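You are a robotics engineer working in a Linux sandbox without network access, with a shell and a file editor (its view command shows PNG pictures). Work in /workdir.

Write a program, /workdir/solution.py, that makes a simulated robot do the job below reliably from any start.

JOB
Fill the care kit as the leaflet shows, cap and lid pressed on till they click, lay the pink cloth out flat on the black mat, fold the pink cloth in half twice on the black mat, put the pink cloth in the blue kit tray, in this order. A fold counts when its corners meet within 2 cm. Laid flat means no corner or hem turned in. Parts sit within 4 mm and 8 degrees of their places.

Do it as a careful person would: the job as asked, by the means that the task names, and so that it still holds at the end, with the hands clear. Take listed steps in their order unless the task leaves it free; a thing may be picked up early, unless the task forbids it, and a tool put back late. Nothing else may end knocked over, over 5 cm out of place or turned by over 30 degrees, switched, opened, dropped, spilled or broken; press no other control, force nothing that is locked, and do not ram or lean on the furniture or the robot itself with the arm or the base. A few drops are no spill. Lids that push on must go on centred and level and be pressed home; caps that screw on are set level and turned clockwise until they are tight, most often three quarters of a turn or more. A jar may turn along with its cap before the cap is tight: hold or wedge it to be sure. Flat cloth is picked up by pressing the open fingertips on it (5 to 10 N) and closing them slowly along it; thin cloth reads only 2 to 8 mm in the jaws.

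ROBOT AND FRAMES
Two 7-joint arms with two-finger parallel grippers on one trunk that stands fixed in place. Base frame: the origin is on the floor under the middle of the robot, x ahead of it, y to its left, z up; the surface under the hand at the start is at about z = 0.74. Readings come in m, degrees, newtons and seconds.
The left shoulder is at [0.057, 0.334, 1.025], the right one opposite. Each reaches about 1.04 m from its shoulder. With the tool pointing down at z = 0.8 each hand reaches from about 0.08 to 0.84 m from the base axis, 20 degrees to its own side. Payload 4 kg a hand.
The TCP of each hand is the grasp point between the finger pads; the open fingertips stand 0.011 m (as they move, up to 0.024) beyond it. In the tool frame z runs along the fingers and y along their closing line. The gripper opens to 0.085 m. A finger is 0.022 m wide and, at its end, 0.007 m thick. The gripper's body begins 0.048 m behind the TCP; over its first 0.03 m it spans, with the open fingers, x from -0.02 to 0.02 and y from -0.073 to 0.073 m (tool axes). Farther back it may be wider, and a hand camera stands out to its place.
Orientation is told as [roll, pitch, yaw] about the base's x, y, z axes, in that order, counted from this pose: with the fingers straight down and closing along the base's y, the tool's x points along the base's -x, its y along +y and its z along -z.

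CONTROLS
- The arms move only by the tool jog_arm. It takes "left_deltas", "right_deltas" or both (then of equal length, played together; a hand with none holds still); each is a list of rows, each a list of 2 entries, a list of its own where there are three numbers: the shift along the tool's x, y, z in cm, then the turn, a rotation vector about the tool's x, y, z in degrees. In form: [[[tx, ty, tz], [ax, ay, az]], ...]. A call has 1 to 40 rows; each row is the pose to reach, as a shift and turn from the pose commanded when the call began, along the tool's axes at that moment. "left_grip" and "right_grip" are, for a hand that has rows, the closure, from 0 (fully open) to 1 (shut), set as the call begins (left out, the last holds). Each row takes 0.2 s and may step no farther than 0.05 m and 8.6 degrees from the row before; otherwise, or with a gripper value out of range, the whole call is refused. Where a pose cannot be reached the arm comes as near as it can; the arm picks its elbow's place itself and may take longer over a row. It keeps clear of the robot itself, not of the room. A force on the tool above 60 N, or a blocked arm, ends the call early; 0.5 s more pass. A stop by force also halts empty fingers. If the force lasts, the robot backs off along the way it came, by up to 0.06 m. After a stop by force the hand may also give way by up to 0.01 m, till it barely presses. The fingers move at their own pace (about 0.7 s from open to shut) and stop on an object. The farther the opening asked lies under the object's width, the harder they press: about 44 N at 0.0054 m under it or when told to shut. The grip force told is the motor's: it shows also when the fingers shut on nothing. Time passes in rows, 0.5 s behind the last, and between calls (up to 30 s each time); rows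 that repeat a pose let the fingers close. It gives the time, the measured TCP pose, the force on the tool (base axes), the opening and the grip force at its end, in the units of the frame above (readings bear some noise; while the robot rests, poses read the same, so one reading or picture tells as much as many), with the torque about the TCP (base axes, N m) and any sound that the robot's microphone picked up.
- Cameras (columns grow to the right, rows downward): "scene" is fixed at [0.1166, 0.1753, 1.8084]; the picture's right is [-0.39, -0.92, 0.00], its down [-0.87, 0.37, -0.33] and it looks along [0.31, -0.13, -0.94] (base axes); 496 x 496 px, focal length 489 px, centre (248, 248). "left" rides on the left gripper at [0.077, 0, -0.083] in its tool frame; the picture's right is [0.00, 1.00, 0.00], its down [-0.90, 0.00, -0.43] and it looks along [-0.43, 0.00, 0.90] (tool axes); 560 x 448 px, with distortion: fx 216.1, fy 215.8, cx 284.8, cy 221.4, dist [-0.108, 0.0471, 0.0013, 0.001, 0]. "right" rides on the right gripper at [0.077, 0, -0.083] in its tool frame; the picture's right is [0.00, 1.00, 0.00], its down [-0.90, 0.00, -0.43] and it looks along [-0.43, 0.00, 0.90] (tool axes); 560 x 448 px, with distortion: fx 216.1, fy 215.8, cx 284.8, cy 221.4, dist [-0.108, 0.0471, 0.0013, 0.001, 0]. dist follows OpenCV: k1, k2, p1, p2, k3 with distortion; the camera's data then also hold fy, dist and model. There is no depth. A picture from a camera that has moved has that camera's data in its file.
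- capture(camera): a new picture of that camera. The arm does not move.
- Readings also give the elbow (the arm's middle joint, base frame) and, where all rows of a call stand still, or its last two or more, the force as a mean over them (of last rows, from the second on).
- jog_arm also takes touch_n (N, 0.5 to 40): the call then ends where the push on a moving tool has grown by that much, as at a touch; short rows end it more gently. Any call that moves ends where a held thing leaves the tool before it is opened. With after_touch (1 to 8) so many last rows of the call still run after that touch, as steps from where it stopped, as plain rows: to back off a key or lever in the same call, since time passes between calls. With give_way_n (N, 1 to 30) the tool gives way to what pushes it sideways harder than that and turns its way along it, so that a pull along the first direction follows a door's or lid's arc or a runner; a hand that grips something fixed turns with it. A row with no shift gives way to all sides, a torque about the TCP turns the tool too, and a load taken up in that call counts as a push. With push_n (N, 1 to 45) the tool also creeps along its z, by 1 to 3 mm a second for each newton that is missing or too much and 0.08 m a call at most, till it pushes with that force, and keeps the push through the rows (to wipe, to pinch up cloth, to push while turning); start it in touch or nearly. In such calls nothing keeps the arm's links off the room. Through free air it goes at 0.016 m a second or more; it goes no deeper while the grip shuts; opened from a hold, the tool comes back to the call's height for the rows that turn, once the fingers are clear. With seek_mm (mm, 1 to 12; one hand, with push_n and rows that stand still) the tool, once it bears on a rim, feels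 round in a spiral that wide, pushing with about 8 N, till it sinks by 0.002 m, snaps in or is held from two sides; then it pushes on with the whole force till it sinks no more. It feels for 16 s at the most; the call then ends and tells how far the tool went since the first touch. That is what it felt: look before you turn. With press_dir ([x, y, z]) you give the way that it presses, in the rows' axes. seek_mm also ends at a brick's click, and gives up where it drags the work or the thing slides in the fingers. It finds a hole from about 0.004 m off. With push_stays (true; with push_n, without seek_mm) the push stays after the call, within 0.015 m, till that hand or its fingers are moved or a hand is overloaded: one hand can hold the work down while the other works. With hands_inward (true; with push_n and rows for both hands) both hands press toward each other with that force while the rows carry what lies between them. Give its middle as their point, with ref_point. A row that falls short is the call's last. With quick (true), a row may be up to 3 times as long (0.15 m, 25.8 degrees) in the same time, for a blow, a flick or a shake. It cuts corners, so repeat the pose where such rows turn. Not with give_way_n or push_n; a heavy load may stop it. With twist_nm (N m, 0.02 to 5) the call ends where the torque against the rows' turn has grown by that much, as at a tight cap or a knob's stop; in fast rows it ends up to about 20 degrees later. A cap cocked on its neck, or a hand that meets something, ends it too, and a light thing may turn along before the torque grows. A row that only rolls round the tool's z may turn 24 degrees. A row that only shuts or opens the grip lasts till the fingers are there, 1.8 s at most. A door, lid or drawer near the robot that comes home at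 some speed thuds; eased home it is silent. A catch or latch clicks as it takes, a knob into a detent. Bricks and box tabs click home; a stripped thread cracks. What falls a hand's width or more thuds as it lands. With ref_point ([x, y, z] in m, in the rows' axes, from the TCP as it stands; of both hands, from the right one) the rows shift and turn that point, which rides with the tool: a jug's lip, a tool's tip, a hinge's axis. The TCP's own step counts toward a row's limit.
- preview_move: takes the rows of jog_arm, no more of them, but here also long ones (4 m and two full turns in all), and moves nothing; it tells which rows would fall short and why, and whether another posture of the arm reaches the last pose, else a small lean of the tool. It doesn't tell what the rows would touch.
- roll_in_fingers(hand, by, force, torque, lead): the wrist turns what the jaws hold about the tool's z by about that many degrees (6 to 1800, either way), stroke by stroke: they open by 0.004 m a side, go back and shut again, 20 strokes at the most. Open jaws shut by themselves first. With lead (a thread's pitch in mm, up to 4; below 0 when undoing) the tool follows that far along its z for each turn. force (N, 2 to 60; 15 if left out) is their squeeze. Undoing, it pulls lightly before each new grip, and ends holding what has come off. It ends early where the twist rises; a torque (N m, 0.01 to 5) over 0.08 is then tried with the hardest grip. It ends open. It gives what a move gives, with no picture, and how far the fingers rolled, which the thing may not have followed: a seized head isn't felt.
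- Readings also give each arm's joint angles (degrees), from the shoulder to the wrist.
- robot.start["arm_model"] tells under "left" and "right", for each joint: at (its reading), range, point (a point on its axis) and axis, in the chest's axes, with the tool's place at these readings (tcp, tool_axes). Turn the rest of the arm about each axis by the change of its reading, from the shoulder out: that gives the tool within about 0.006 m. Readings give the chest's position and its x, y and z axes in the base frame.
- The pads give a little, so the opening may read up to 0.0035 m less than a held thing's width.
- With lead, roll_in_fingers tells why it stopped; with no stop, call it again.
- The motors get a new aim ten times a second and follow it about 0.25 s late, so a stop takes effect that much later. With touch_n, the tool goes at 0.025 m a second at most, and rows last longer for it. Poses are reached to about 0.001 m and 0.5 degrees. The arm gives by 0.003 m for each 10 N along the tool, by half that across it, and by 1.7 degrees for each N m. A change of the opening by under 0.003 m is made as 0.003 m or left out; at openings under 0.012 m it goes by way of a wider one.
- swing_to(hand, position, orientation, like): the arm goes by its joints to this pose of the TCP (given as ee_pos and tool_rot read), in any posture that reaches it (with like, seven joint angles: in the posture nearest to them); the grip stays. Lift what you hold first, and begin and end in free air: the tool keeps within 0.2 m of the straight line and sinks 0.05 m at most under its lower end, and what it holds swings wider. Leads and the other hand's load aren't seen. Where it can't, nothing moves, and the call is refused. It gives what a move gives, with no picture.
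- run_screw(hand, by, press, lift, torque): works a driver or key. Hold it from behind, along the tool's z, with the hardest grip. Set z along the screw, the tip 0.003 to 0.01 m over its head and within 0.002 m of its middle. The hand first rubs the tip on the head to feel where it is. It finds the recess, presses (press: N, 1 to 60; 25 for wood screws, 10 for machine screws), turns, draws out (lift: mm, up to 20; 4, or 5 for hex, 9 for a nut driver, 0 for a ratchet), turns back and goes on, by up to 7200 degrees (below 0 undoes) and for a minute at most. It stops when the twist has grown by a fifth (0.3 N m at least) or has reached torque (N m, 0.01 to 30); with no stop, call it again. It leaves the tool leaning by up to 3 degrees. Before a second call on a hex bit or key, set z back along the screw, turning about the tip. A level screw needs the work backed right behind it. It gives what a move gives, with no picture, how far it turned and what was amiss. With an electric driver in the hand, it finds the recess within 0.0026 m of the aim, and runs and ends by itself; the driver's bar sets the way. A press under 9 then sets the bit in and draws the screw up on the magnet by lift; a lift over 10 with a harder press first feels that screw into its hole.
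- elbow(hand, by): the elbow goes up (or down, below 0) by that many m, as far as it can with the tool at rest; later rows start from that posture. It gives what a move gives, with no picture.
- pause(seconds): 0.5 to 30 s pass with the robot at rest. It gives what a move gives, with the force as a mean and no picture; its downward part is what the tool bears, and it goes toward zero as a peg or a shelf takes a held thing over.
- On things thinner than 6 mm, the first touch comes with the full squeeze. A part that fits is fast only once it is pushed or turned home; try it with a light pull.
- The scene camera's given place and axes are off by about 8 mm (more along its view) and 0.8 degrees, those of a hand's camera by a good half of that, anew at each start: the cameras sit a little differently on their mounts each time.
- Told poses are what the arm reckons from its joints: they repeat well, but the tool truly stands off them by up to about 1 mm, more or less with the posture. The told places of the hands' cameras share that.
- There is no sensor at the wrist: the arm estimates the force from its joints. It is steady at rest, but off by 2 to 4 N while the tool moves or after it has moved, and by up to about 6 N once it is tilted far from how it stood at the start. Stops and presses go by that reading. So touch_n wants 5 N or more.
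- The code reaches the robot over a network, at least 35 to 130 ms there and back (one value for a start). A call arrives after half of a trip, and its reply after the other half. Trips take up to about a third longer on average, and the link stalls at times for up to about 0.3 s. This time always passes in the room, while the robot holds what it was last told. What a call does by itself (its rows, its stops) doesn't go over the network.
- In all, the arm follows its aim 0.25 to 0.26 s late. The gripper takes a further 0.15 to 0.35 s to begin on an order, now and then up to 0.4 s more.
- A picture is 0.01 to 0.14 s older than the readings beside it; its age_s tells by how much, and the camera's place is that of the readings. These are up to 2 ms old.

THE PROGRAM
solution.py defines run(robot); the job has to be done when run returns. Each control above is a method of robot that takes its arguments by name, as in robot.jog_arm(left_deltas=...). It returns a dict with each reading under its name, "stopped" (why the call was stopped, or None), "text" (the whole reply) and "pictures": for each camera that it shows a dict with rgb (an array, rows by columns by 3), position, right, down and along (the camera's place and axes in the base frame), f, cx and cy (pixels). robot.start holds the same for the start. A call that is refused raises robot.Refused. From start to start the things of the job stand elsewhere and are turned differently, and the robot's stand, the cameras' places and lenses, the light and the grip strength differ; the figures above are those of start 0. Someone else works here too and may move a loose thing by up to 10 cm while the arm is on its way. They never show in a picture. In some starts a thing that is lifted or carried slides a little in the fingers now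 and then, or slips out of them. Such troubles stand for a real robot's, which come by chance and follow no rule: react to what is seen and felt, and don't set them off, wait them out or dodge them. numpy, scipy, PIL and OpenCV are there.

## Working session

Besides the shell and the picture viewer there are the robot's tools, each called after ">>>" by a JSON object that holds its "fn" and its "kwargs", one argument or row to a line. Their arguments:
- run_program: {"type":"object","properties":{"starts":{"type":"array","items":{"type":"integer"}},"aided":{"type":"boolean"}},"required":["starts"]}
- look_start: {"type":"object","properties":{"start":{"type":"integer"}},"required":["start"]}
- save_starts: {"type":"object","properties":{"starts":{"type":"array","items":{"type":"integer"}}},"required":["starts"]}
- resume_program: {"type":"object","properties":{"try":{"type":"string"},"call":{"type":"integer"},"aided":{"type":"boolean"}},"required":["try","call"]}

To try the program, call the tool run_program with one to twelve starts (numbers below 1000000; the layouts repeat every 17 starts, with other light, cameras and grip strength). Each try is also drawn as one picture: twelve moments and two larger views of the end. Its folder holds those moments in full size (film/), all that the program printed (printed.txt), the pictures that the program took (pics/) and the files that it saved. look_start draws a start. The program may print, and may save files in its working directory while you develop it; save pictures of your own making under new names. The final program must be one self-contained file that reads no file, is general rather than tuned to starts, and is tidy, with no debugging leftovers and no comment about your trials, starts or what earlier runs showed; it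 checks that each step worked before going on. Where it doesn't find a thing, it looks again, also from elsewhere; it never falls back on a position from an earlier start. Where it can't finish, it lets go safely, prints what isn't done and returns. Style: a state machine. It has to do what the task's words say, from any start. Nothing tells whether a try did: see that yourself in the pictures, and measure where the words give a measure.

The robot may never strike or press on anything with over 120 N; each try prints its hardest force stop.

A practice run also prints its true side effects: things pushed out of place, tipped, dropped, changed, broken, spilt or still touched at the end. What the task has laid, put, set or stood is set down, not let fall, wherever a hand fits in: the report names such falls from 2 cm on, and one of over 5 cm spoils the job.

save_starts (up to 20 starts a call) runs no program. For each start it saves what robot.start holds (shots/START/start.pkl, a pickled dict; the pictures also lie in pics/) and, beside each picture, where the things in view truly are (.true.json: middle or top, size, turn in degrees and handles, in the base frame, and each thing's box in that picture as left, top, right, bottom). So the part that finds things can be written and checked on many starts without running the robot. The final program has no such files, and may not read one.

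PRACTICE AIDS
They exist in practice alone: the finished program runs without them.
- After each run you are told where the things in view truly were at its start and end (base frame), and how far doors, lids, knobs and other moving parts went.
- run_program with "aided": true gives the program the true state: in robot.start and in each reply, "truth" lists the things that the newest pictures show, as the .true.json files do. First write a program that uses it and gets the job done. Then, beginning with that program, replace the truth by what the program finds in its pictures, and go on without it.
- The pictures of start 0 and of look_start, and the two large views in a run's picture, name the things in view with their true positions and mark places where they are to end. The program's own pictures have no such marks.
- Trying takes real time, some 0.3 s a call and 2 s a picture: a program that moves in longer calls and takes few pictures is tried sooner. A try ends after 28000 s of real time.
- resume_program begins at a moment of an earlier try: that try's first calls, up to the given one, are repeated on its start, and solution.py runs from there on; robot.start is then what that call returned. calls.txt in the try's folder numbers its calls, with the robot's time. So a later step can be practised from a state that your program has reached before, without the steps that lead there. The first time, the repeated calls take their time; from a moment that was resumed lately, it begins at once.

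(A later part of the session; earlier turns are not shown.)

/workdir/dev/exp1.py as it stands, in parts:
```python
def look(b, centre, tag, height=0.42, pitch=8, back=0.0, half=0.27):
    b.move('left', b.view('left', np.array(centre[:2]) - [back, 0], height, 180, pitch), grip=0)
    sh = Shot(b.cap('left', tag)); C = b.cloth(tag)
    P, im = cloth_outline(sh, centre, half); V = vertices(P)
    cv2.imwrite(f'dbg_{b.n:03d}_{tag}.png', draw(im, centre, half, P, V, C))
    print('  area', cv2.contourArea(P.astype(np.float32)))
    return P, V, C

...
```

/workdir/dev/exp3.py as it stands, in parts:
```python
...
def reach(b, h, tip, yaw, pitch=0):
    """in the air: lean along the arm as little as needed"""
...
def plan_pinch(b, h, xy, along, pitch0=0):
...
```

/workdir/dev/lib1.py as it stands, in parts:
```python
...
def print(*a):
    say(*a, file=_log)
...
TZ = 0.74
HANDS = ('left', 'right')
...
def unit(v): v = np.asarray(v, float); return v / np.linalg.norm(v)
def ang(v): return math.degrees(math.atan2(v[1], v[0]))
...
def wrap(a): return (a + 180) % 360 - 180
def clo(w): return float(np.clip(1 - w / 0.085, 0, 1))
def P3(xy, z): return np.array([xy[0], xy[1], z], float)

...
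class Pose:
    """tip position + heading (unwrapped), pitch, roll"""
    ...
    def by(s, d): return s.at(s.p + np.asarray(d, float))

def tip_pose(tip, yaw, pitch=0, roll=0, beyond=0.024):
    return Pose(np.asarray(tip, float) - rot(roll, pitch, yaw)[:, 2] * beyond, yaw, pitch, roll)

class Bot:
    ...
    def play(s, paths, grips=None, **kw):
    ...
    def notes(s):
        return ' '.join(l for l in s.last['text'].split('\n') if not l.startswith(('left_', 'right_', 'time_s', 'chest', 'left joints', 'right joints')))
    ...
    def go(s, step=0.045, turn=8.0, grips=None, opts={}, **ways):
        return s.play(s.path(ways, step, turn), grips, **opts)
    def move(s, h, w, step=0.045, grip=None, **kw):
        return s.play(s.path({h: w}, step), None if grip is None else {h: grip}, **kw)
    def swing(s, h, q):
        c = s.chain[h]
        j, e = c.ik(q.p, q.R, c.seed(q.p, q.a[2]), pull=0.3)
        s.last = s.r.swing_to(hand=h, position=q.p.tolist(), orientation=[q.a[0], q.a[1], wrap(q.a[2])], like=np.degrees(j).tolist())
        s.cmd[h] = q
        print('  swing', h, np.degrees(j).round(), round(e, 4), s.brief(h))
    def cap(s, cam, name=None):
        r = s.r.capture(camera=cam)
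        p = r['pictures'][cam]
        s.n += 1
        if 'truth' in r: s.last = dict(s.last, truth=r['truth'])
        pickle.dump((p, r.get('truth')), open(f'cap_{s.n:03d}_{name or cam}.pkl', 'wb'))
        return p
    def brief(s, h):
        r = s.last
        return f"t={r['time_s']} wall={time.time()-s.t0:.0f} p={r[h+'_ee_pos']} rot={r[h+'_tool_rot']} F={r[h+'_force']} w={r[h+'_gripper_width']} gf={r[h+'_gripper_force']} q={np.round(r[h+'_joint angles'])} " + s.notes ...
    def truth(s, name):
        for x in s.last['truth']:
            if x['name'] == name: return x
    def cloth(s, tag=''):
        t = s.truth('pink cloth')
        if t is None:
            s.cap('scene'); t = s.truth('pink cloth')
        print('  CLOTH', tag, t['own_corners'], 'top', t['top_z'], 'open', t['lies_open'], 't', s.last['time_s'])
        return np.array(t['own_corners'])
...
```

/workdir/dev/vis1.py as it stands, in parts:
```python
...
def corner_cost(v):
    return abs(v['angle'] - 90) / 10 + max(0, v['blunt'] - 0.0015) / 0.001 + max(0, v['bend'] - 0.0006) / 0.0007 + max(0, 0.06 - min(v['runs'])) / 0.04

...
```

```bash
cd /workdir; cat dev/exp1.py dev/exp3.py; cat dev/mm.py dev/mo.py dev/mont.py
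```

```text
def look(b, centre, tag, height=0.42, pitch=8, back=0.0, half=0.27):
    b.move('left', b.view('left', np.array(centre[:2]) - [back, 0], height, 180, pitch), grip=0)
    sh = Shot(b.cap('left', tag)); C = b.cloth(tag)
    P, im = cloth_outline(sh, centre, half); V = vertices(P)
    cv2.imwrite(f'dbg_{b.n:03d}_{tag}.png', draw(im, centre, half, P, V, C))
    print('  area', cv2.contourArea(P.astype(np.float32)))
    return P, V, C

def plan_pinch(b, h, xy, along):
    az = b.az(h, xy)
    yaw = az + 180 + (along - az + 90) % 180 - 90
    for k in range(10):
        pitch = b.lean(h, P3(xy, TZ), yaw)
        if abs(pitch) < 25: break
        yaw += np.clip(az + 180 - yaw, -10, 10)
    return yaw, pitch

def lay1(b, M):
    q = b.cmd['left']
    up = tip_pose(P3(M + [0.0, -0.11, 0], TZ + 0.43), 180, 25)
    end = tip_pose(P3(M + [-0.06, 0.21, 0], TZ + 0.012), 180, 10)
    b.move('left', [q.by([0, 0, 0.05]), tip_pose([min(q.p[0] - 0.05, 0.75), q.p[1], TZ + 0.35], 180, 40), up], step=0.04)
    b.last = b.r.pause(seconds=1.0); b.cloth('up')
    b.move('left', [up.by([0, 0.01, -0.06]), up.mix(end, 0.55).by([0, 0, -0.03]), end], step=0.025); b.cloth('down')
    b.play({'left': [end] * 3}, {'left': 0.4})
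    b.move('left', end.by([0, 0.0, 0.08]))

def lay2(b, M, far=0.12):
    L, R = b.cmd['left'], b.cmd['right']
    tl, tr = L.p + L.R[:, 2] * 0.024, R.p + R.R[:, 2] * 0.024
    d = np.linalg.norm(tl - tr); turn = wrap(90 - ang(tl - tr)); mid = (tl + tr) / 2
    print('  lay2 d', d, 'turn', turn)
    def pair(c, d, yl, yr, pl, pr): return tip_pose(c + [0, d / 2, 0], yl, pl), tip_pose(c - [0, d / 2, 0], yr, pr)
    top = P3(M + [far, -0.02, 0], TZ + 0.33)
    yl, yr = np.clip(L.a[2] + turn, 130, 200), np.clip(R.a[2] + turn, 180, 240)
    l, r = pair(top, max(d, 0.17), yl, yr, 25, 45)
    b.go(left=[L.by([0, 0, 0.06]), l], right=[R.by([0, 0, 0.06]), r], step=0.035); b.cloth('up2')
    b.last = b.r.pause(seconds=0.5); print(b.brief('left')); print(b.brief('right'))
    l, r = pair(top, 0.43, yl, yr, 25, 45)
    b.go(left=l, right=r, step=0.005, opts=dict(touch_n=5)); print(b.brief('left')); print(b.brief('right')); b.cloth('taut')
    L, R = b.cmd['left'], b.cmd['right']
    d = np.linalg.norm(L.p + L.R[:, 2] * 0.024 - R.p - R.R[:, 2] * 0.024); print('  taut at', d)
    b.last = b.r.pause(seconds=0.5); print(b.brief('left')); print(b.brief('right'))
    b.cap('scene')
    d -= 0.008
    W = [pair(top + [dx, 0, dz - 0.33], d, yl, yr, 25 * k + 10 * (1 - k), 45 * k + 20 * (1 - k)) for dx, dz, k in ((0, 0.33, 1), (-0.02, 0.25, 0.9), (-0.1, 0.12, 0.6), (-0.2, 0.03, 0.2), (-0.28, 0.008, 0))]
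    b.go(left=[w[0] for w in W], right=[w[1] for w in W], step=0.025); b.cloth('down2')
    L, R = b.cmd['left'], b.cmd['right']
    b.play({'left': [L] * 3, 'right': [R] * 3}, {'left': 0.45, 'right': 0.45})
    b.go(left=[L.by([-0.01, 0, 0.04]), L.by([0, 0, 0.12])], right=[R.by([-0.01, 0, 0.04]), R.by([0, 0, 0.2])])
    b.move('right', Pose([0.45, -0.35, 1.05], 200, 20))

def run_exp1(robot):
    b = Bot(robot)
    C = b.cloth()
    M = np.array(b.truth('black mat')['top']); m = np.array(b.truth('pink cloth')['centre'])
    b.swing('left', Pose([0.5, 0.35, 1.05], 180, 20))
    b.swing('right', Pose([0.45, -0.35, 1.05], 200, 20))
    P, V, C = look(b, m, 'heap', 0.33, 30, 0.08, 0.2)
    v = min(V, key=corner_cost); bis = unit(v['u'][0] + v['u'][1])
    xy = v['p'] + bis * 0.018
    b.pinch('left', xy, *plan_pinch(b, 'left', xy, ang(bis)), high=0.1)
    lay1(b, M)
    P, V, C = look(b, M, 'one')
    A = max(V, key=lambda v: v['p'][1]); Cc = max(V, key=lambda v: np.linalg.norm(v['p'] - A['p']))
    bis = unit(A['u'][0] + A['u'][1]); xy = A['p'] + bis * 0.02
    b.pinch('left', xy, *plan_pinch(b, 'left', xy, ang(bis)), high=0.1)
    k = int(np.argmax(Cc['runs'])); j = (Cc['i'] + (1, -1)[k] * 70) % len(P)
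    t = unit(P[(j + 8) % len(P)] - P[j - 8]); xy = P[j] + np.array([-t[1], t[0]]) * 0.012
    yaw, pitch = plan_pinch(b, 'right', xy, ang(t) + 90)
    b.move('right', tip_pose(P3(xy, TZ + 0.2), yaw, pitch))
    b.pinch('right', xy, yaw, pitch, high=0.1)
    lay2(b, M)
    P, V, C = look(b, M, 'two')

SIDE = 0.28
def wrist_ok(b, h, q, lo=0.28, hi=0.712):
    return lo < np.linalg.norm(q.p - q.R[:, 2] * 0.31 - b.chain[h].shoulder) < hi

def reach(b, h, tip, yaw, pitch=0):
    """in the air: lean along the arm as little as needed"""
    az = b.az(h, tip); axis = dirv(az - 90)
    for t in sorted(range(-45, 66, 2), key=abs):
        R = rodr(axis, math.radians(t)) @ rot(0, pitch, yaw)
        a = Rot.from_matrix(R @ DOWN).as_euler('xyz', degrees=True)
        q = tip_pose(tip, yaw + wrap(a[2] - yaw), a[1], a[0])
        if wrist_ok(b, h, q): return q
    return q

def plan_pinch(b, h, xy, along, pitch0=0):
    az = b.az(h, xy); y0 = az + 180 + (along - az + 90) % 180 - 90
    best = None
    for dy in range(-90, 91, 5):
        for p in range(-24, 46, 3):
            c = abs(dy) / 1.5 + abs(p - pitch0)
            if best and c >= best[0] or abs(y0 + dy - az - 180) > 115: continue
            if all(wrist_ok(b, h, tip_pose(P3(xy, TZ + dz), y0 + dy, p)) for dz in (0, 0.07)): best = (c, y0 + dy, p)
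    return best and best[1:]

def tipof(q): return q.p + q.R[:, 2] * 0.024

def pinch(b, h, xy, yaw, pitch, w=0.04, push=7):
    q = tip_pose(P3(xy, TZ + 0.011 * abs(math.sin(math.radians(pitch)))), yaw, pitch)
    b.move(h, [reach(b, h, P3(xy, TZ + 0.16), yaw, pitch), q.by([0, 0, 0.06]), q.by([0, 0, 0.006])], grip=clo(w))
    b.move(h, q.by([0, 0, -0.012]), step=0.004, touch_n=5)
    d = (q.R.T @ [0, 0, -1.0]).tolist()
    b.play({h: [b.cmd[h]] * 2}, push_n=push, press_dir=d)
    b.play({h: [b.cmd[h]] * 4}, {h: 1.0}, push_n=push, press_dir=d); print('  shut', h, b.brief(h))
    b.move(h, b.cmd[h].by([0, 0, 0.008]), grip=1.0); print('  lift', h, b.brief(h))
    return b.last[h + '_gripper_width'] > 0.0008

def release(b, hands, back):
    Q = {h: b.cmd[h] for h in hands}
    b.play({h: [Q[h]] * 2 for h in hands}, {h: 0.5 for h in hands})
    b.go(**{h: [Q[h].by([0, 0, 0.03]), reach(b, h, tipof(Q[h]) + [0, 0, 0.2], Q[h].a[2], Q[h].a[1])] for h in hands})
    if 'right' in hands: b.move('right', Pose([0.45, -0.35, 1.05], 200, 20))

def lay1(b, M):
    q = b.cmd['left']; t = tipof(q)
    R = lambda dx, dy, z: reach(b, 'left', P3(M + [dx, dy, 0], TZ + z), 180, 10)
    b.move('left', [q.by([0, 0, 0.04]), reach(b, 'left', P3([min(t[0], 0.75), t[1]], TZ + 0.33), 180, 20), R(0, -0.17, 0.43)], step=0.04)
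    b.last = b.r.pause(seconds=1.0); b.cloth('up')
    b.move('left', [R(0, -0.16, 0.40), R(-0.02, 0.03, 0.2), R(-0.04, 0.22, 0.012)], step=0.03); b.cloth('down')
    release(b, ['left'], None)

def lay2(b, M, centroid):
    L, R = b.cmd['left'], b.cmd['right']
    tl, tr = tipof(L), tipof(R)
    d = np.linalg.norm(tl - tr); turn = wrap(90 - ang(tl - tr)); mid = (tl + tr) / 2
    n = 1 if dirv(ang(tl - tr) - 90)[:2] @ (mid[:2] - centroid) > 0 else -1
    yl, yr = np.clip(L.a[2] + turn, 110, 250), np.clip(R.a[2] + turn, 130, 290)
    print('  lay2 d', d, 'turn', turn, 'n', n, yl, yr)
    def pair(x, z, d, y=0.0): return dict(left=reach(b, 'left', P3(M + [x, y + d / 2, 0], TZ + z), yl), right=reach(b, 'right', P3(M + [x, y - d / 2, 0], TZ + z), yr))
    x0, x1 = (-0.23, 0.12) if n > 0 else (0.13, -0.17)
    top = pair(x0, 0.33, d)
    b.go(left=[L.by([0, 0, 0.04]), top['left']], right=[R.by([0, 0, 0.04]), top['right']], step=0.035); b.cloth('up2')
    L = b.cmd['left']
    b.move('left', L.by([0, 0.41 - d, 0]), step=0.005, touch_n=5); print(b.brief('left'), b.notes()); print(b.brief('right')); b.cloth('taut')
    d = np.linalg.norm(tipof(b.cmd['left']) - tipof(b.cmd['right'])); print('  taut at', d)
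    d -= 0.008
    depth = 0.29 if d < 0.33 else 0.25
    W = [pair(x0, 0.33, d), pair(x0, depth, d), pair(x0 + n * 0.14, depth - 0.12, d), pair(x1 - n * 0.03, 0.02, d), pair(x1, 0.008, d)]
    b.go(**{h: [w[h] for w in W] for h in HANDS}, step=0.025); b.cloth('down2')
    release(b, HANDS, None)
    return d

def corner_hold(v, depth=0.02):
    bis = unit(v['u'][0] + v['u'][1])
    return v['p'] + bis * depth, ang(bis)

def flatten(b, M, rounds=6):
    for k in range(rounds):
        P, V, C = look(b, M, f'r{k}', 0.42, 8, 0.0, 0.27)
        area = cv2.contourArea(P.astype(np.float32)); cen = P.mean(0)
        good = [v for v in V if corner_cost(v) < 2.2]
        if area > 0.07 and len(good) == 4: print('FLAT', k); return P, V
        tips = [v for v in V if v['angle'] < 115]
        pairs = []
        for a in tips:
            for c in tips:
                d = a['p'] - c['p']; n = np.linalg.norm(d)
                if n < 0.16 or abs(wrap(ang(d) - 90)) > 70: continue
                cost = sum(min(corner_cost(v), 5 if v['angle'] < 70 else 7) for v in (a, c))
                cost += 3 if n > 0.31 else abs(n - 0.27) / 0.1
                pairs.append((cost, a, c, n))
        pairs.sort(key=lambda p: p[0])
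        done = False
        for cost, a, c, n in pairs[:3]:
            if cost > 11: break
            ha, hc = corner_hold(a), corner_hold(c)
            if n > 0.31:
                v = min((a, c), key=corner_cost); j = int(np.argmax(v['runs'])); u = v['u'][j]; w = v['u'][1 - j]
                hh = (v['p'] + u * 0.075 + unit(w - u * (w @ u)) * 0.012, ang(u) + 90)
                if v is a: ha = hh
                else: hc = hh
            pa, pc = plan_pinch(b, 'left', *ha), plan_pinch(b, 'right', *hc)
            if not pa or not pc: continue
            print('TWO', cost, n, ha, hc, pa, pc)
            okl = pinch(b, 'left', ha[0], *pa); okr = pinch(b, 'right', hc[0], *pc)
            if okl and okr: lay2(b, M, cen)
            else: print('MISSED', okl, okr); release(b, HANDS, None)
            done = True; break
        if not done:
            v = min(V, key=lambda v: min(corner_cost(v), 6) - np.linalg.norm(v['p'] - cen) / 0.05)
            h = corner_hold(v); print('ONE', h)
            if pinch(b, 'left', h[0], *plan_pinch(b, 'left', *h)): lay1(b, M)
            else: print('MISSED'); release(b, ['left'], None)
    look(b, M, 'last')

def run(robot):
    b = Bot(robot)
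    C = b.cloth()
    M = np.array(b.truth('black mat')['top']); m = np.array(b.truth('pink cloth')['centre'])
    b.swing('left', Pose([0.5, 0.35, 1.05], 180, 20))
    b.swing('right', Pose([0.45, -0.35, 1.05], 200, 20))
    P, V, C = look(b, m, 'heap', 0.33, 30, 0.08, 0.2)
    v = min(V, key=corner_cost); h = corner_hold(v)
    pinch(b, 'left', h[0], *plan_pinch(b, 'left', *h))
    lay1(b, M)
    flatten(b, M, 5)
"""montage across runs: mm.py RUNNO 'slice' cols scale [crop]"""
import sys, glob, os, re, cv2, numpy as np
no = sys.argv[1]; sl = sys.argv[2]; cols = int(sys.argv[3]); sc = float(sys.argv[4])
crop = eval(sys.argv[5]) if len(sys.argv) > 5 else None
L = []
for d in sorted(glob.glob(f'/workdir/runs/{no}*'), key=lambda d: (d.split('/')[-1][:3], int(re.findall(r'\d+', d)[-1]))):
    fs = [f for f in sorted(glob.glob(d + '/pics/*.png'), key=lambda f: int(os.path.basename(f).split('_')[0])) if '/000_' not in f]
    fs = eval(f'fs[{sl}]')
    for f in ([fs] if isinstance(fs, str) else fs):
        im = cv2.imread(f)
        if im.shape[0] == 496: im = cv2.resize(im, (448, 448)); im = np.hstack([im, np.zeros((448, 112, 3), np.uint8)])
        if crop: im = im[crop[1]:crop[3], crop[0]:crop[2]]
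        im = cv2.resize(im, None, fx=sc, fy=sc, interpolation=cv2.INTER_AREA if sc < 1 else cv2.INTER_CUBIC)
        cv2.putText(im, d.split('_', 1)[-1].replace('start', 's') + ' ' + os.path.basename(f)[:-4], (4, 14), 0, 0.5, (0, 255, 255), 1, cv2.LINE_AA)
        L.append(im)
while len(L) % cols: L.append(np.zeros_like(L[0]))
cv2.imwrite('/workdir/v/m.png', np.vstack([np.hstack(L[i:i + cols]) for i in range(0, len(L), cols)]))
"""montage of saved debug images: mo.py RUNNO glob slice cols scale"""
import sys, glob, os, re, cv2, numpy as np
no, pat, sl, cols, sc = sys.argv[1], sys.argv[2], sys.argv[3], int(sys.argv[4]), float(sys.argv[5])
L = []
for d in sorted([d for n in no.split(',') for d in glob.glob(f'/workdir/runs/{n}*')], key=lambda d: (d.split('/')[-1][:3], int(re.findall(r'\d+', d)[-1]))):
    fs = sorted(glob.glob(d + '/' + pat))
    fs = eval(f'fs[{sl}]') if fs else []
    for f in ([fs] if isinstance(fs, str) else fs):
        im = cv2.imread(f)
        im = cv2.resize(im, None, fx=sc, fy=sc, interpolation=cv2.INTER_AREA if sc < 1 else cv2.INTER_CUBIC)
        cv2.putText(im, d.split('_', 1)[-1].replace('start', 's') + ' ' + os.path.basename(f)[:-4], (4, 14), 0, 0.5, (0, 255, 255), 1, cv2.LINE_AA)
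        L.append(im)
H = max(i.shape[0] for i in L); W = max(i.shape[1] for i in L)
L = [np.pad(i, ((0, H - i.shape[0]), (0, W - i.shape[1]), (0, 0))) for i in L]
while len(L) % cols: L.append(np.zeros_like(L[0]))
cv2.imwrite('/workdir/v/m.png', np.vstack([np.hstack(L[i:i + cols]) for i in range(0, len(L), cols)]))
import sys, glob, cv2, numpy as np, os
def mont(files, out, cols=3, size=(560, 448), rot=True):
    L = []
    for f in files:
        im = cv2.imread(f)
        if rot and 'scene' not in f and im.shape[:2] == (448, 560): im = cv2.rotate(im, cv2.ROTATE_180)
        s = min(size[0] / im.shape[1], size[1] / im.shape[0])
        im = cv2.resize(im, None, fx=s, fy=s, interpolation=cv2.INTER_AREA if s < 1 else cv2.INTER_CUBIC)
        c = np.zeros((size[1], size[0], 3), np.uint8); c[:im.shape[0], :im.shape[1]] = im[:size[1], :size[0]]
        cv2.putText(c, os.path.basename(f)[:-4], (4, 16), 0, 0.55, (0, 255, 255), 1, cv2.LINE_AA)
        L.append(c)
    while len(L) % cols: L.append(np.zeros_like(L[0]))
    cv2.imwrite(out, np.vstack([np.hstack(L[i:i + cols]) for i in range(0, len(L), cols)]))
if __name__ == '__main__':
    d = sys.argv[1]
    d = d if os.path.isdir(d) else sorted(glob.glob(f'/workdir/runs/{d}*'))[-1]
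    fs = [f for f in sorted(glob.glob(d + '/pics/*.png')) if '/000_' not in f]
    sl = sys.argv[2] if len(sys.argv) > 2 else ':'
    fs = eval(f'fs[{sl}]')
    cols = int(sys.argv[3]) if len(sys.argv) > 3 else 3
    sc = float(sys.argv[4]) if len(sys.argv) > 4 else 1
    mont(fs, '/workdir/v/m.png', cols, (int(560 * sc), int(448 * sc)))
    print(d, len(fs))
```

```bash
cd /workdir; for d in runs/008*; do echo == $d; grep -E "shut|lift|MISSED|TWO|ONE|area" $d/log.txt | sed -E 's/wall=[0-9]+ //; s/q=\[.*//' | cut -c1-190 | head -30; done
```

```text
== runs/008_start12
  area 0.026956573184698573
  shut left t=23.9 p=[0.7923, 0.23, 0.7668] rot=[0.4, 18.1, -122.4] F=[1.0, 1.4, 6.7] w=0.0 gf=32.7 
  lift left t=24.7 p=[0.7904, 0.2294, 0.768] rot=[0.0, 17.9, -122.5] F=[0.7, 0.6, -1.0] w=0.0 gf=32.9 
== runs/008_start16
  area 0.025905449219455257
  shut left t=34.3 p=[0.6716, 0.0396, 0.7658] rot=[0.1, 0.1, 81.7] F=[-2.4, 0.6, 7.2] w=0.0024 gf=4.1 
  lift left t=35.6 p=[0.6718, 0.0407, 0.7697] rot=[0.2, 0.1, 81.7] F=[-0.5, 0.2, 1.0] w=0.0018 gf=31.4 
  area 0.029188474635048423
TWO 5.231891361308648 0.2878068761878001 (array([0.36783408, 0.31367252]), -88.34151838481333) (array([0.33445284, 0.06615202]), 107.7121651426855) (91.65848161518664, 0) (287.71216514268554
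  shut left t=61.8 p=[0.3677, 0.3143, 0.7639] rot=[-0.1, -0.1, 91.8] F=[-2.0, 0.4, 8.0] w=0.0018 gf=31.7 
  lift left t=62.6 p=[0.3674, 0.3142, 0.7698] rot=[-0.1, -0.1, 91.8] F=[-0.8, -0.3, 1.0] w=0.0018 gf=32.4 
  shut right t=75.2 p=[0.3342, 0.0675, 0.7653] rot=[0.1, 0.1, -72.0] F=[-0.5, -1.3, 6.9] w=0.001 gf=1.6 
  lift right t=76.0 p=[0.3333, 0.066, 0.7689] rot=[0.0, 0.0, -72.0] F=[0.3, -1.0, 0.2] w=0.0003 gf=0.1 
MISSED True False
  area 0.030339337764855756
TWO 6.518928429007515 0.2701149254664574 (array([0.40970477, 0.29753978]), -178.68145536406945) (array([0.2826234 , 0.09364466]), 29.82920887479714) (181.31854463593055, 0) (209.829208874797
  shut left t=93.5 p=[0.4107, 0.2975, 0.7662] rot=[0.1, 0.1, -178.7] F=[-0.7, -0.9, 6.2] w=0.0018 gf=31.1 
  lift left t=94.3 p=[0.4097, 0.2979, 0.7718] rot=[0.0, -0.1, -178.7] F=[-1.1, 0.2, 1.8] w=0.0018 gf=32.0 
  shut right t=107.2 p=[0.2818, 0.0919, 0.7652] rot=[0.2, 0.2, -150.1] F=[1.3, -1.8, 7.2] w=0.0049 gf=4.2 
  lift right t=108.6 p=[0.2809, 0.0918, 0.7698] rot=[0.2, 0.0, -150.1] F=[0.1, 0.7, 0.2] w=0.0021 gf=32.1 
  area 0.0360915583107309
TWO 5.826345153957897 0.22889010993807085 (array([0.24932264, 0.23041698]), -115.04707482963774) (array([0.43008029, 0.12025611]), -169.58915084792739) (79.95292517036228, -24) (190.41084915
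  shut left t=139.8 p=[0.2491, 0.2226, 0.7695] rot=[-0.4, -24.1, 79.9] F=[0.7, 0.1, 7.7] w=0.0046 gf=31.9 
  lift left t=141.4 p=[0.247, 0.2242, 0.7748] rot=[0.0, -24.5, 79.8] F=[-0.6, 3.1, 1.6] w=0.0024 gf=31.5 
  shut right t=153.7 p=[0.4297, 0.1215, 0.7655] rot=[0.0, 0.2, -169.3] F=[0.1, 0.3, 6.0] w=0.0021 gf=7.4 
  lift right t=154.6 p=[0.4294, 0.1199, 0.7688] rot=[0.2, 0.0, -169.3] F=[0.9, -0.2, 0.1] w=0.0021 gf=6.4 
  area 0.04755355659505672
TWO 8.031624190283548 0.35187621370420297 (array([0.56167984, 0.19707891]), -81.60553278827321) (array([ 0.35225955, -0.00248211]), 74.24886454695992) (98.3944672117268, 0) (254.248864546959
  shut left t=186.7 p=[0.5635, 0.1962, 0.7639] rot=[-0.1, 0.1, 98.1] F=[-1.2, 0.7, 6.8] w=0.0021 gf=31.4 
  lift left t=187.5 p=[0.5628, 0.197, 0.7691] rot=[0.0, 0.0, 98.1] F=[-0.2, 0.8, 0.3] w=0.0021 gf=31.6 
  shut right t=200.2 p=[0.353, -0.0008, 0.7652] rot=[0.0, 0.2, -105.8] F=[0.1, 0.2, 6.2] w=0.0007 gf=2.1 
  lift right t=201.1 p=[0.3522, -0.0017, 0.7698] rot=[-0.1, 0.0, -105.8] F=[0.5, -0.4, -0.6] w=0.0003 gf=0.1 
MISSED True False
  area 0.048545107554072625
== runs/008_start2
  area 0.02797252464102229
  shut left t=23.8 p=[0.7536, 0.2924, 0.7652] rot=[0.1, 0.4, -126.1] F=[-2.6, 2.7, 7.7] w=0.0 gf=23.6 
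  lift left t=24.6 p=[0.7514, 0.2919, 0.7654] rot=[-0.1, 0.2, -126.1] F=[-0.9, 2.2, -1.3] w=0.0 gf=23.2 
  area 1.5690156281777945e-05
== runs/008_start3
  area 0.027020919534173515
  shut left t=28.2 p=[0.8791, 0.4623, 0.7672] rot=[0.1, 36.4, -127.6] F=[-1.6, 2.0, 6.9] w=0.004 gf=4.9 
  lift left t=29.4 p=[0.8786, 0.4612, 0.7694] rot=[0.1, 35.9, -127.8] F=[-0.1, -0.2, -0.1] w=0.002 gf=40.4 
  area 0.027146835933868907
TWO 8.082798858820338 0.26966687218059143 (array([0.53620826, 0.49698854]), -131.49825565107852) (array([0.59381027, 0.25471264]), 166.22642958566456) (228.50174434892148, 0) (176.2264295856
  shut left t=56.9 p=[0.5376, 0.4963, 0.7642] rot=[0.2, -0.1, -131.7] F=[0.2, -1.1, 7.4] w=0.0027 gf=4.4 
  lift left t=57.7 p=[0.535, 0.4974, 0.7684] rot=[0.1, -0.4, -131.7] F=[0.7, 0.5, 0.5] w=0.0027 gf=4.6 
  shut right t=71.5 p=[0.5818, 0.2586, 0.7674] rot=[-0.3, 27.3, 176.5] F=[1.1, 0.1, 6.9] w=0.002 gf=8.4 
  lift right t=72.2 p=[0.5806, 0.2576, 0.7685] rot=[-0.1, 27.0, 176.6] F=[2.4, 0.8, 1.5] w=0.002 gf=8.6 
  area 0.061224581164595726
TWO 6.163427665424239 0.24545553664767722 (array([0.47151347, 0.33190294]), -25.894726849873177) (array([0.54498804, 0.12363853]), 50.66042984868938) (154.10527315012683, 0) (230.66042984868
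  shut left t=102.9 p=[0.4727, 0.3339, 0.7653] rot=[-0.3, 0.3, 153.9] F=[-2.0, 0.6, 6.4] w=0.0008 gf=1.6 
  lift left t=104.4 p=[0.471, 0.3331, 0.7702] rot=[-0.1, 0.2, 153.8] F=[-2.4, -0.9, -0.8] w=0.0005 gf=0.1 
  shut right t=112.9 p=[0.546, 0.1294, 0.7649] rot=[-0.4, 0.5, -129.0] F=[0.3, 0.6, 6.6] w=0.002 gf=40.5 
  lift right t=113.6 p=[0.5462, 0.1279, 0.7695] rot=[-0.3, 0.3, -129.1] F=[0.2, 0.2, 0.8] w=0.002 gf=40.9 
MISSED False True
  area 0.0613683123388149
TWO 4.087096161347916 0.29018108070114185 (array([0.7064241 , 0.41083431]), -139.3184029117989) (array([0.69833462, 0.14596137]), 142.49391733495546) (220.6815970882011, 0) (167.493917334955
  shut left t=130.0 p=[0.7054, 0.412, 0.7654] rot=[-0.2, 0.0, -139.4] F=[-1.2, 2.4, 7.3] w=0.002 gf=40.4 
  lift left t=130.7 p=[0.7047, 0.4099, 0.7684] rot=[-0.1, -0.2, -139.4] F=[-0.7, 1.1, -0.6] w=0.002 gf=41.0 
  shut right t=140.4 p=[0.6894, 0.1486, 0.7669] rot=[-0.1, 27.7, 167.2] F=[1.1, 0.4, 6.7] w=0.0015 gf=41.2 
  lift right t=141.2 p=[0.6895, 0.1462, 0.7684] rot=[0.2, 27.4, 167.2] F=[0.7, 0.5, 1.7] w=0.0015 gf=40.8 
  area 0.05973687128908045
TWO 2.7879733350291747 0.25767375378136115 (array([0.46254815, 0.3300493 ]), -23.939461807291188) (array([0.53890347, 0.1132382 ]), 64.16377249807016) (156.0605381927088, 0) (244.16377249807
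  shut left t=173.2 p=[0.4636, 0.3304, 0.7654] rot=[-0.2, 0.1, 156.0] F=[-0.6, 1.6, 6.4] w=0.002 gf=15.2 
  lift left t=173.9 p=[0.4616, 0.3296, 0.7707] rot=[0.0, -0.1, 155.9] F=[0.3, -0.6, 0.3] w=0.002 gf=14.6 
  shut right t=182.9 p=[0.5431, 0.1178, 0.7658] rot=[0.0, 0.9, -116.5] F=[2.4, -0.2, 6.8] w=0.0015 gf=40.3 
  lift right t=183.7 p=[0.5411, 0.1159, 0.7691] rot=[-0.1, 0.5, -116.5] F=[1.1, -1.2, 0.0] w=0.0015 gf=40.8 
  area 0.07362770285421094
TWO 6.333725747799681 0.2610515711893243 (array([0.40960593, 0.40544178]), -38.82652680360031) (array([0.42214285, 0.16822293]), 33.51300809394316) (141.17347319639967, 0) (213.5130080939432
== runs/008_start6
  area 0.029478588542515283
  shut left t=27.4 p=[0.9579, 0.4632, 0.7647] rot=[-0.1, 45.3, -152.8] F=[-2.2, 0.5, 6.6] w=0.0015 gf=38.9 
  lift left t=28.2 p=[0.9579, 0.4613, 0.7651] rot=[-0.1, 44.9, -152.9] F=[0.6, -0.3, 0.0] w=0.0015 gf=38.6 
  area 0.03505352973160636
TWO 5.128602532114803 0.37728948300453885 (array([0.53340936, 0.46683383]), -144.64623847384294) (array([0.49121876, 0.15216259]), 236.8706892107644) (215.3537615261571, 0) (236.870689210764
  shut left t=52.3 p=[0.5371, 0.4656, 0.7652] rot=[0.7, 0.5, -145.0] F=[1.5, -1.4, 7.4] w=0.0015 gf=38.8 
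  lift left t=53.0 p=[0.5338, 0.4668, 0.7686] rot=[0.2, 0.2, -144.9] F=[0.4, 1.0, -0.5] w=0.0015 gf=38.9 
  shut right t=61.5 p=[0.4914, 0.1547, 0.7652] rot=[-0.2, 0.4, -123.3] F=[-0.9, 0.3, 7.0] w=0.0019 gf=39.2 
  lift right t=62.2 p=[0.4906, 0.1529, 0.7686] rot=[-0.3, 0.0, -123.3] F=[-0.9, 0.1, -0.2] w=0.0019 gf=38.9 
  area 0.043394117576310925
TWO 5.351805917310454 0.4202921244553194 (array([0.68146137, 0.40840593]), -76.11201369491113) (array([0.67597249, 0.08298683]), 196.21858421147772) (103.88798630508887, 0) (196.218584211477
  shut left t=93.8 p=[0.6808, 0.4082, 0.7653] rot=[0.0, 0.1, 103.9] F=[-2.2, 0.2, 5.8] w=0.0015 gf=38.5 
  lift left t=94.5 p=[0.6802, 0.4093, 0.768] rot=[0.0, 0.0, 104.0] F=[-1.1, 1.3, -0.3] w=0.0015 gf=38.6 
  shut right t=107.0 p=[0.6728, 0.0837, 0.7662] rot=[-0.5, 9.0, -164.1] F=[-1.5, -0.2, 6.8] w=0.0019 gf=9.9 
  lift right t=107.7 p=[0.6718, 0.0827, 0.7664] rot=[-0.3, 8.7, -164.1] F=[0.1, 0.4, 1.0] w=0.0019 gf=9.2 
  area 0.03364420042826377
TWO 4.816118750905592 0.29268552159027494 (array([0.75526558, 0.37136391]), -127.31479056488142) (array([0.5732093 , 0.18838067]), 1.714991416498043) (232.68520943511862, 0) (181.71499141649
  shut left t=137.8 p=[0.7567, 0.3717, 0.7642] rot=[0.2, 0.3, -127.0] F=[-0.5, 0.8, 6.3] w=0.0015 gf=38.8 
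  lift left t=138.5 p=[0.7555, 0.3707, 0.7674] rot=[0.1, 0.2, -127.0] F=[-0.2, -0.2, 0.1] w=0.0015 gf=39.5 
  shut right t=152.2 p=[0.5713, 0.1917, 0.7658] rot=[-0.2, 9.7, -178.2] F=[-0.4, -2.3, 6.9] w=0.0015 gf=6.0 
  lift right t=153.8 p=[0.5693, 0.1908, 0.7668] rot=[0.0, 9.4, -178.1] F=[0.2, 1.1, 1.1] w=0.0011 gf=4.1 
  area 0.02804459156890582
ONE (array([0.70698225, 0.41229757]), -154.6628928634496)
  shut left t=180.7 p=[0.7094, 0.4108, 0.7641] rot=[0.1, 0.3, -154.5] F=[0.2, -0.3, 6.7] w=0.0011 gf=38.8 
  lift left t=181.5 p=[0.7077, 0.4121, 0.7663] rot=[-0.1, 0.1, -154.4] F=[0.7, -0.4, -0.8] w=0.0011 gf=38.9 
  area 0.037770422782059665
TWO 6.2821288701937394 0.34919674609556894 (array([0.5559997 , 0.40456931]), 17.97642558226164) (array([0.43810586, 0.16701851]), 53.17073357044438) (197.97642558226164, 0) (233.170733570444
  shut left t=204.9 p=[0.5568, 0.4062, 0.7655] rot=[0.2, 0.2, -162.1] F=[0.0, 2.9, 6.8] w=0.0019 gf=39.0 
  lift left t=205.7 p=[0.5551, 0.4049, 0.7695] rot=[0.2, -0.1, -162.1] F=[0.4, 1.1, -0.8] w=0.0019 gf=38.9 
  shut right t=218.2 p=[0.4401, 0.1688, 0.7655] rot=[-0.1, 0.4, -126.9] F=[0.6, -0.7, 7.0] w=0.0027 gf=4.0 
== runs/008_start7
  area 0.027060031924594163
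  shut left t=24.5 p=[0.7871, 0.3166, 0.766] rot=[-0.1, 6.4, -143.1] F=[0.8, 2.0, 6.9] w=0.0021 gf=36.8 
  lift left t=25.3 p=[0.7862, 0.3144, 0.7688] rot=[-0.1, 6.2, -143.1] F=[2.0, 0.5, 1.3] w=0.0021 gf=37.4 
  area 0.02850891605835404
ONE (array([0.4647925 , 0.52767229]), -82.61845066919331)
  shut left t=49.9 p=[0.4638, 0.526, 0.7653] rot=[-0.3, -0.3, -82.6] F=[-1.2, 0.5, 7.6] w=0.0025 gf=37.0 
  lift left t=50.6 p=[0.4634, 0.526, 0.7703] rot=[-0.3, -0.3, -82.6] F=[0.8, -0.1, 0.7] w=0.0025 gf=36.6 
  area 0.03834746945099665
TWO 5.0070708199985665 0.1799337389227295 (array([0.51181168, 0.31731266]), -178.503338101125) (array([0.40843942, 0.21101352]), 75.89987788010494) (181.496661898875, 0) (255.89987788010495,
  shut left t=77.3 p=[0.5129, 0.318, 0.7666] rot=[-0.2, 0.3, -178.6] F=[1.9, 2.1, 5.6] w=0.0104 gf=32.7 
  lift left t=78.1 p=[0.5131, 0.3156, 0.7735] rot=[0.0, 0.4, -178.7] F=[3.1, 0.3, 3.5] w=0.0029 gf=3.9 
  shut right t=87.1 p=[0.4085, 0.2129, 0.7646] rot=[0.3, 0.4, -104.0] F=[0.5, -0.5, 7.3] w=0.0 gf=30.0 
  lift right t=88.0 p=[0.4072, 0.2109, 0.7668] rot=[0.2, 0.1, -103.9] F=[-0.4, 0.7, -0.5] w=0.0 gf=29.9 
MISSED True False
  area 0.036677183721669504
ONE (array([0.42060596, 0.21746303]), 90.79404469030274)
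  shut left t=105.1 p=[0.42, 0.2151, 0.7652] rot=[-0.1, 0.2, 90.5] F=[-1.3, 0.1, 6.6] w=0.0015 gf=37.3 
  lift left t=105.9 p=[0.4207, 0.2158, 0.7708] rot=[-0.2, 0.3, 90.6] F=[1.7, 0.4, 0.3] w=0.0015 gf=37.4 
  area 0.04092024214374046
TWO 3.5744044366286545 0.27891152749488873 (array([0.45501882, 0.49642572]), -118.77540710990274) (array([0.57247948, 0.27005648]), 167.80600156232043) (241.22459289009726, 0) (177.806001562
  shut left t=130.7 p=[0.4553, 0.4972, 0.764] rot=[0.1, 0.2, -118.6] F=[2.2, 0.8, 5.4] w=0.0015 gf=37.2 
  lift left t=131.5 p=[0.4548, 0.4969, 0.7692] rot=[0.0, 0.1, -118.6] F=[1.0, 0.6, 1.9] w=0.0015 gf=36.7 
  shut right t=145.1 p=[0.5586, 0.2741, 0.7662] rot=[-0.2, 27.0, 178.1] F=[0.0, 1.6, 7.4] w=0.0029 gf=14.9 
  lift right t=145.9 p=[0.5578, 0.2712, 0.7671] rot=[0.2, 26.7, 178.3] F=[-0.3, 1.4, 0.6] w=0.0025 gf=13.9 
  area 0.05869137399461466
TWO 8.099749808833126 0.3311962738397978 (array([0.43919014, 0.34208531]), 110.63549149500105) (array([0.61022363, 0.13498435]), 130.64853174163102) (110.63549149500105, 0) (145.648531741631
  shut left t=177.5 p=[0.439, 0.3448, 0.7651] rot=[-0.1, -0.4, 110.3] F=[-0.6, -1.2, 6.6] w=0.0 gf=30.4 
  lift left t=178.3 p=[0.4391, 0.3448, 0.7703] rot=[-0.2, -0.4, 110.4] F=[1.5, 0.0, -0.4] w=0.0 gf=29.1 
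  shut right t=187.2 p=[0.6066, 0.1409, 0.7657] rot=[-0.4, 14.9, 145.6] F=[2.1, 2.6, 6.3] w=0.0025 gf=36.6 
  lift right t=188.0 p=[0.605, 0.138, 0.7681] rot=[0.2, 14.8, 145.7] F=[0.9, 0.3, 0.2] w=0.0025 gf=36.6 
```

View /workdir/start0/pics/000_scene.png

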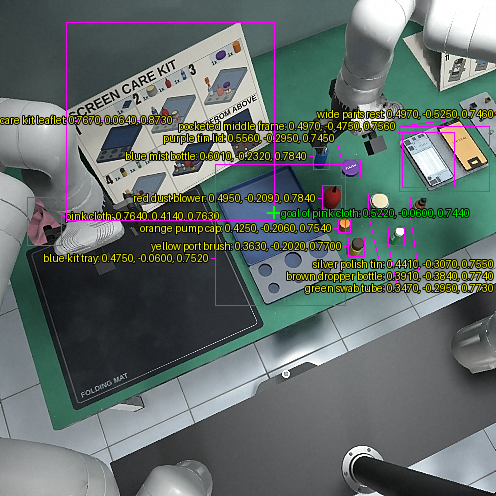

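```bash
cd /workdir; cat > /tmp/h.py <<'E'
import json,glob,numpy as np
for s in range(17):
    T=None;M=None
    for f in glob.glob(f'shots/{s}/**/*.true.json',recursive=True):
        d=json.load(open(f)); d=d if isinstance(d,list) else d.get('things',d)
        for x in d:
            if x['name']=='pink cloth': T=x
            if x['name']=='black mat': M=x
    if T is None: print(s,'none'); continue
    C=np.array(T['own_corners']); c=np.array(T['centre'])
    print(s, 'mat',M and M['top'][:2], 'cen',c[:2], ' | '.join('%4.0f %4.0f %2.0f'%tuple((p-[c[0],c[1],0.74])*1000) for p in C), 'top',T['top_z'])
print(T)
E
python3 /tmp/h.py; python3 dev/mo.py 005,008 'dbg*heap*' : 4 0.9; ls runs/005_start0 | head -30
```

```text
0 mat [0.482, 0.28] cen [0.764 0.414]   48  -89 18 |   12   14  0 |    9   67 18 |  -44  -58  1 top 0.808
1 mat [0.582, 0.08] cen [0.831 0.167]   21 -117 24 |   28    6  3 |   20  125  1 |  -84  -72  1 top 0.8
2 mat [0.482, 0.23] cen [0.828 0.313]   24 -115 19 |   22   -6  1 |   44  139  1 |  -89  -40  1 top 0.801
3 mat [0.582, 0.28] cen [0.874 0.356]   47 -107 32 |   26    1  1 |   20  139  1 |  -80  -34  1 top 0.797
4 mat [0.432, 0.18] cen [0.724 0.288]   85  -63 13 |   26   19  1 |   -9  123  1 |  -61  -82  1 top 0.806
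5 mat [0.582, 0.18] cen [0.906 0.298]   71 -107 23 |   11  -21  1 |   16   99  6 |  -62  -84  1 top 0.808
6 mat [0.582, 0.23] cen [0.96  0.333]   68  -99 13 |   20   -1  0 |   24  145  2 |  -92  -52  1 top 0.799
7 mat [0.482, 0.28] cen [0.862 0.345]   35 -112 12 |   24   -2  1 |   50  131  1 |  -94  -41  1 top 0.807
8 mat [0.582, 0.08] cen [0.903 0.204]   87  -76 20 |   26    5  3 |   14  102 22 |  -67  -79  1 top 0.797
9 mat [0.582, 0.23] cen [0.948 0.308]   18 -132  2 |   28   -2  1 |   45  125  1 |  -89  -34  1 top 0.8
10 mat [0.482, 0.13] cen [0.722 0.238]   71  -89 19 |   27    5  2 |   24   93  1 |  -75  -63  1 top 0.8
11 mat [0.532, 0.28] cen [0.857 0.332]   87 -105  4 |   51   17  3 |   64  107  1 | -127  -13  1 top 0.792
12 mat [0.482, 0.23] cen [0.851 0.3  ]   43  -93 37 |   14   -6  1 |    9  117  1 |  -67  -89  1 top 0.803
13 mat [0.582, 0.28] cen [0.9   0.337]   65  -79 18 |    9   -1  0 |    2  104 18 |  -64 -105  1 top 0.809
14 mat [0.582, 0.18] cen [0.916 0.276]   77  -86 24 |   32    1  1 |   10  157 22 |  -44  -37  1 top 0.806
15 mat [0.582, 0.13] cen [0.945 0.245]  -11 -112  7 |   12    1  0 |   51   89  9 | -107  -53  1 top 0.811
16 mat [0.432, 0.08] cen [0.716 0.1  ]   72  -75  8 |   22   11  3 |  -20  110  1 |  -44  -79  2 top 0.805
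{'name': 'pink cloth', 'centre': [0.716, 0.1, 0.761], 'corners': [[0.599, 0.133, 0.741], [0.672, 0.021, 0.742], [0.8, 0.038, 0.741], [0.696, 0.21, 0.741]], 'top_z': 0.805, 'own_corners': [[0.788, 0.025, 0.748], [0.738, 0.111, 0.743], [0.696, 0.21, 0.741], [0.672, 0.021, 0.742]], 'lies_open': 0.29, 'box': [300, 275, 368, 350]}
calls.txt
cap_001_left.pkl
film
film.png
pics
printed.txt
solution.py
```

View /workdir/v/m.png

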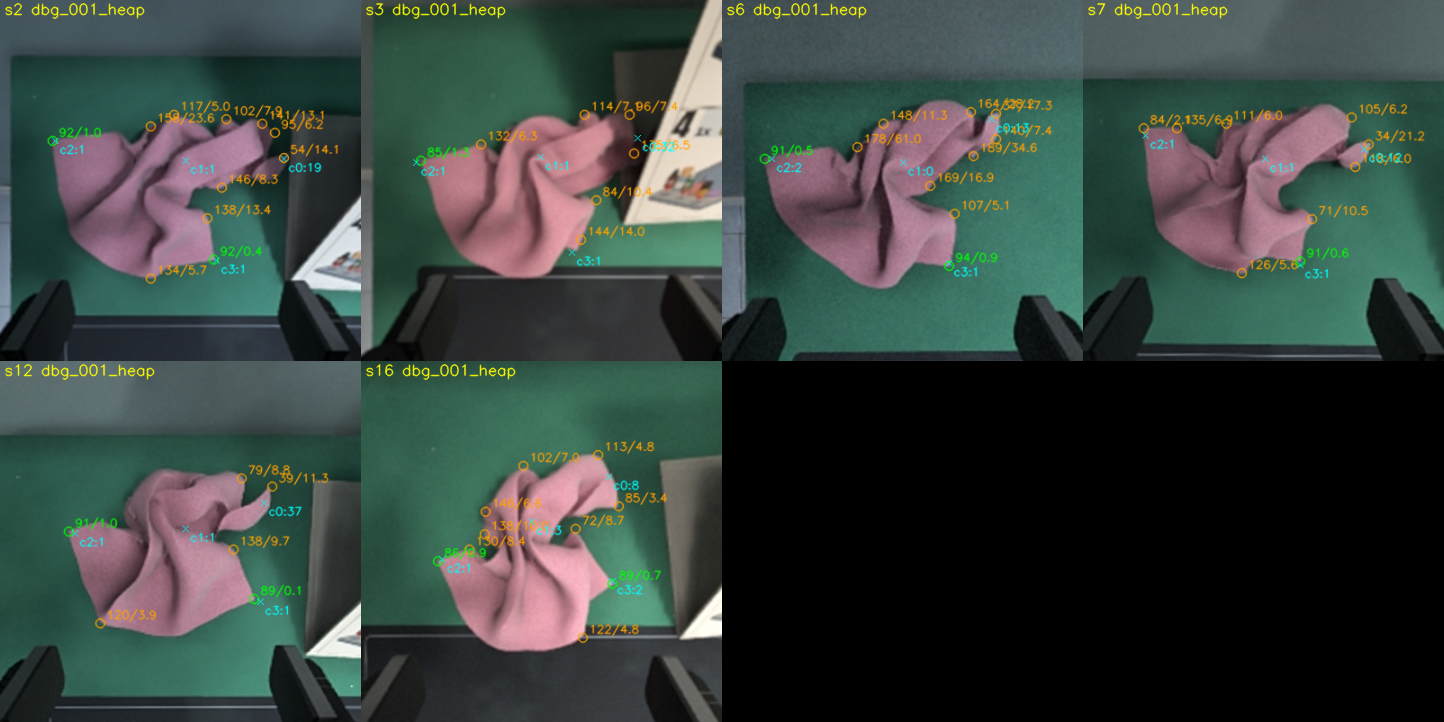

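```bash
cd /workdir; cat > dev/exp4.py <<'E'

def tipof(q): return q.p + q.R[:, 2] * 0.024
def pinch(b, h, xy, yaw, pitch, w=0.04, push=7):
    q = tip_pose(P3(xy, TZ + 0.011 * abs(math.sin(math.radians(pitch)))), yaw, pitch)
    b.move(h, [reach(b, h, P3(xy, TZ + 0.16), yaw, pitch), q.by([0, 0, 0.06]), q.by([0, 0, 0.006])], grip=clo(w))
    b.move(h, q.by([0, 0, -0.012]), step=0.004, touch_n=5)
    d = (q.R.T @ [0, 0, -1.0]).tolist()
    b.play({h: [b.cmd[h]] * 2}, push_n=push, press_dir=d)
    b.play({h: [b.cmd[h]] * 6}, {h: 1.0}, push_n=push, press_dir=d); print('  shut', h, b.brief(h))
    b.move(h, b.cmd[h].by([0, 0, 0.02]), grip=1.0, step=0.01); print('  lift', h, b.brief(h))
    b.cloth('lift'); b.cap(h, 'held')

def corner_from(V, c, C):
    v = min(V, key=lambda v: np.linalg.norm(v['p'] - c[:2]))
    ok = np.linalg.norm(v['p'] - c[:2]) < 0.02
    bis = unit(v['u'][0] + v['u'][1]) if ok else unit(C.mean(0) - c)[:2]
    print('  corner seen', ok, round(corner_cost(v), 1), np.round((v['p'] - c[:2]) * 1000), ang(bis))
    return c[:2], bis

def unpinch(b, hands, w=0.045):
    for h in hands:
        b.move(h, b.cmd[h].by([0, 0, -0.02]), step=0.004, touch_n=5)
    Q = {h: b.cmd[h] for h in hands}
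    b.play({h: [Q[h]] * 4 for h in hands}, {h: clo(w) for h in hands})
    b.go(**{h: [Q[h].by([0, 0, 0.03]), reach(b, h, tipof(Q[h]) + [0, 0, 0.2], Q[h].a[2], Q[h].a[1])] for h in hands})
    if 'right' in hands: b.move('right', Pose([0.4, -0.4, 1.05], 200, 20))

def lay2(b, M, depth):
    L, R = b.cmd['left'], b.cmd['right']
    tl, tr = tipof(L), tipof(R)
    d = np.linalg.norm(tl - tr)
    yl, yr = b.yl, b.yr
    def pair(x, z, d, y=0.01): return dict(left=reach(b, 'left', P3(M + [x, y + d / 2, 0], TZ + z), yl), right=reach(b, 'right', P3(M + [x, y - d / 2, 0], TZ + z), yr))
    x0, x1 = 0.15, -0.14
    d = min(max(d, 0.2), 0.22)
    top = pair(x0, 0.33, d)
    b.go(left=[L.by([0, 0, 0.04]), top['left']], right=[R.by([0, 0, 0.04]), top['right']], step=0.035); b.cloth('up2')
    L = b.cmd['left']
    b.move('left', L.by([0, 0.31 - d, 0]), step=0.005, touch_n=5); print(b.brief('left'), b.notes()); print(b.brief('right')); b.cloth('taut')
    d = np.linalg.norm(tipof(b.cmd['left']) - tipof(b.cmd['right'])); print('  taut at', d)
    d -= 0.008
    b.cap('scene')
    W = [pair(x0, 0.33, d), pair(x0, 0.27, d), pair(x0 - 0.14, 0.15, d), pair(x1 + 0.03, 0.025, d), pair(x1, 0.012, d)]
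    b.go(**{h: [w[h] for w in W] for h in HANDS}, step=0.025); b.cloth('down2')
    unpinch(b, HANDS)

def run(robot):
    b = Bot(robot)
    C = b.cloth()
    M = np.array(b.truth('black mat')['top']); m = np.array(b.truth('pink cloth')['centre'])
    b.swing('left', Pose([0.5, 0.35, 1.05], 180, 20))
    b.swing('right', Pose([0.4, -0.4, 1.05], 200, 20))
    P, V, C = look(b, m, 'heap', 0.33, 30, 0.08, 0.2)
    D = 0.03
    p, bis = corner_from(V, C[3], C)
    xy = p + bis * D
    yaw, pitch = plan_pinch(b, 'left', xy, ang(bis)); print('  plan', yaw, pitch, ang(bis))
    pinch(b, 'left', xy, yaw, pitch)
    end = tip_pose(P3(M + [0.0, -0.06, 0], TZ + 0.015), yaw, 0)
    b.move('left', end, step=0.025); b.cloth('dragged')
    unpinch(b, ['left'])
    P, V, C = look(b, M + [0.12, 0.03, 0], 'drag', 0.42, 20)
    for h, k in (('left', 2), ('right', 3)):
        p, bis = corner_from(V, C[k], C); xy = p + bis * D
        yaw, pitch = plan_pinch(b, h, xy, ang(bis)); print('  plan', h, yaw, pitch, ang(bis))
        pinch(b, h, xy, yaw, pitch)
        want = yaw + wrap((-45 if h == 'left' else 45) - ang(bis))
        setattr(b, 'y' + h[0], want)
    lay2(b, M, D)
    look(b, M, 'laid')
E
python3 - <<'E'
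import re
s=open('/workdir/dev/exp3.py').read()
open('/workdir/dev/base3.py','w').write(s[:s.index('def tipof')])
s=open('/workdir/dev/exp1.py').read()
open('/workdir/dev/look1.py','w').write(s[:s.index('def plan_pinch')])
E
cat dev/lib1.py dev/vis1.py dev/look1.py dev/base3.py dev/exp4.py > solution.py
```

```text
(no output)
```

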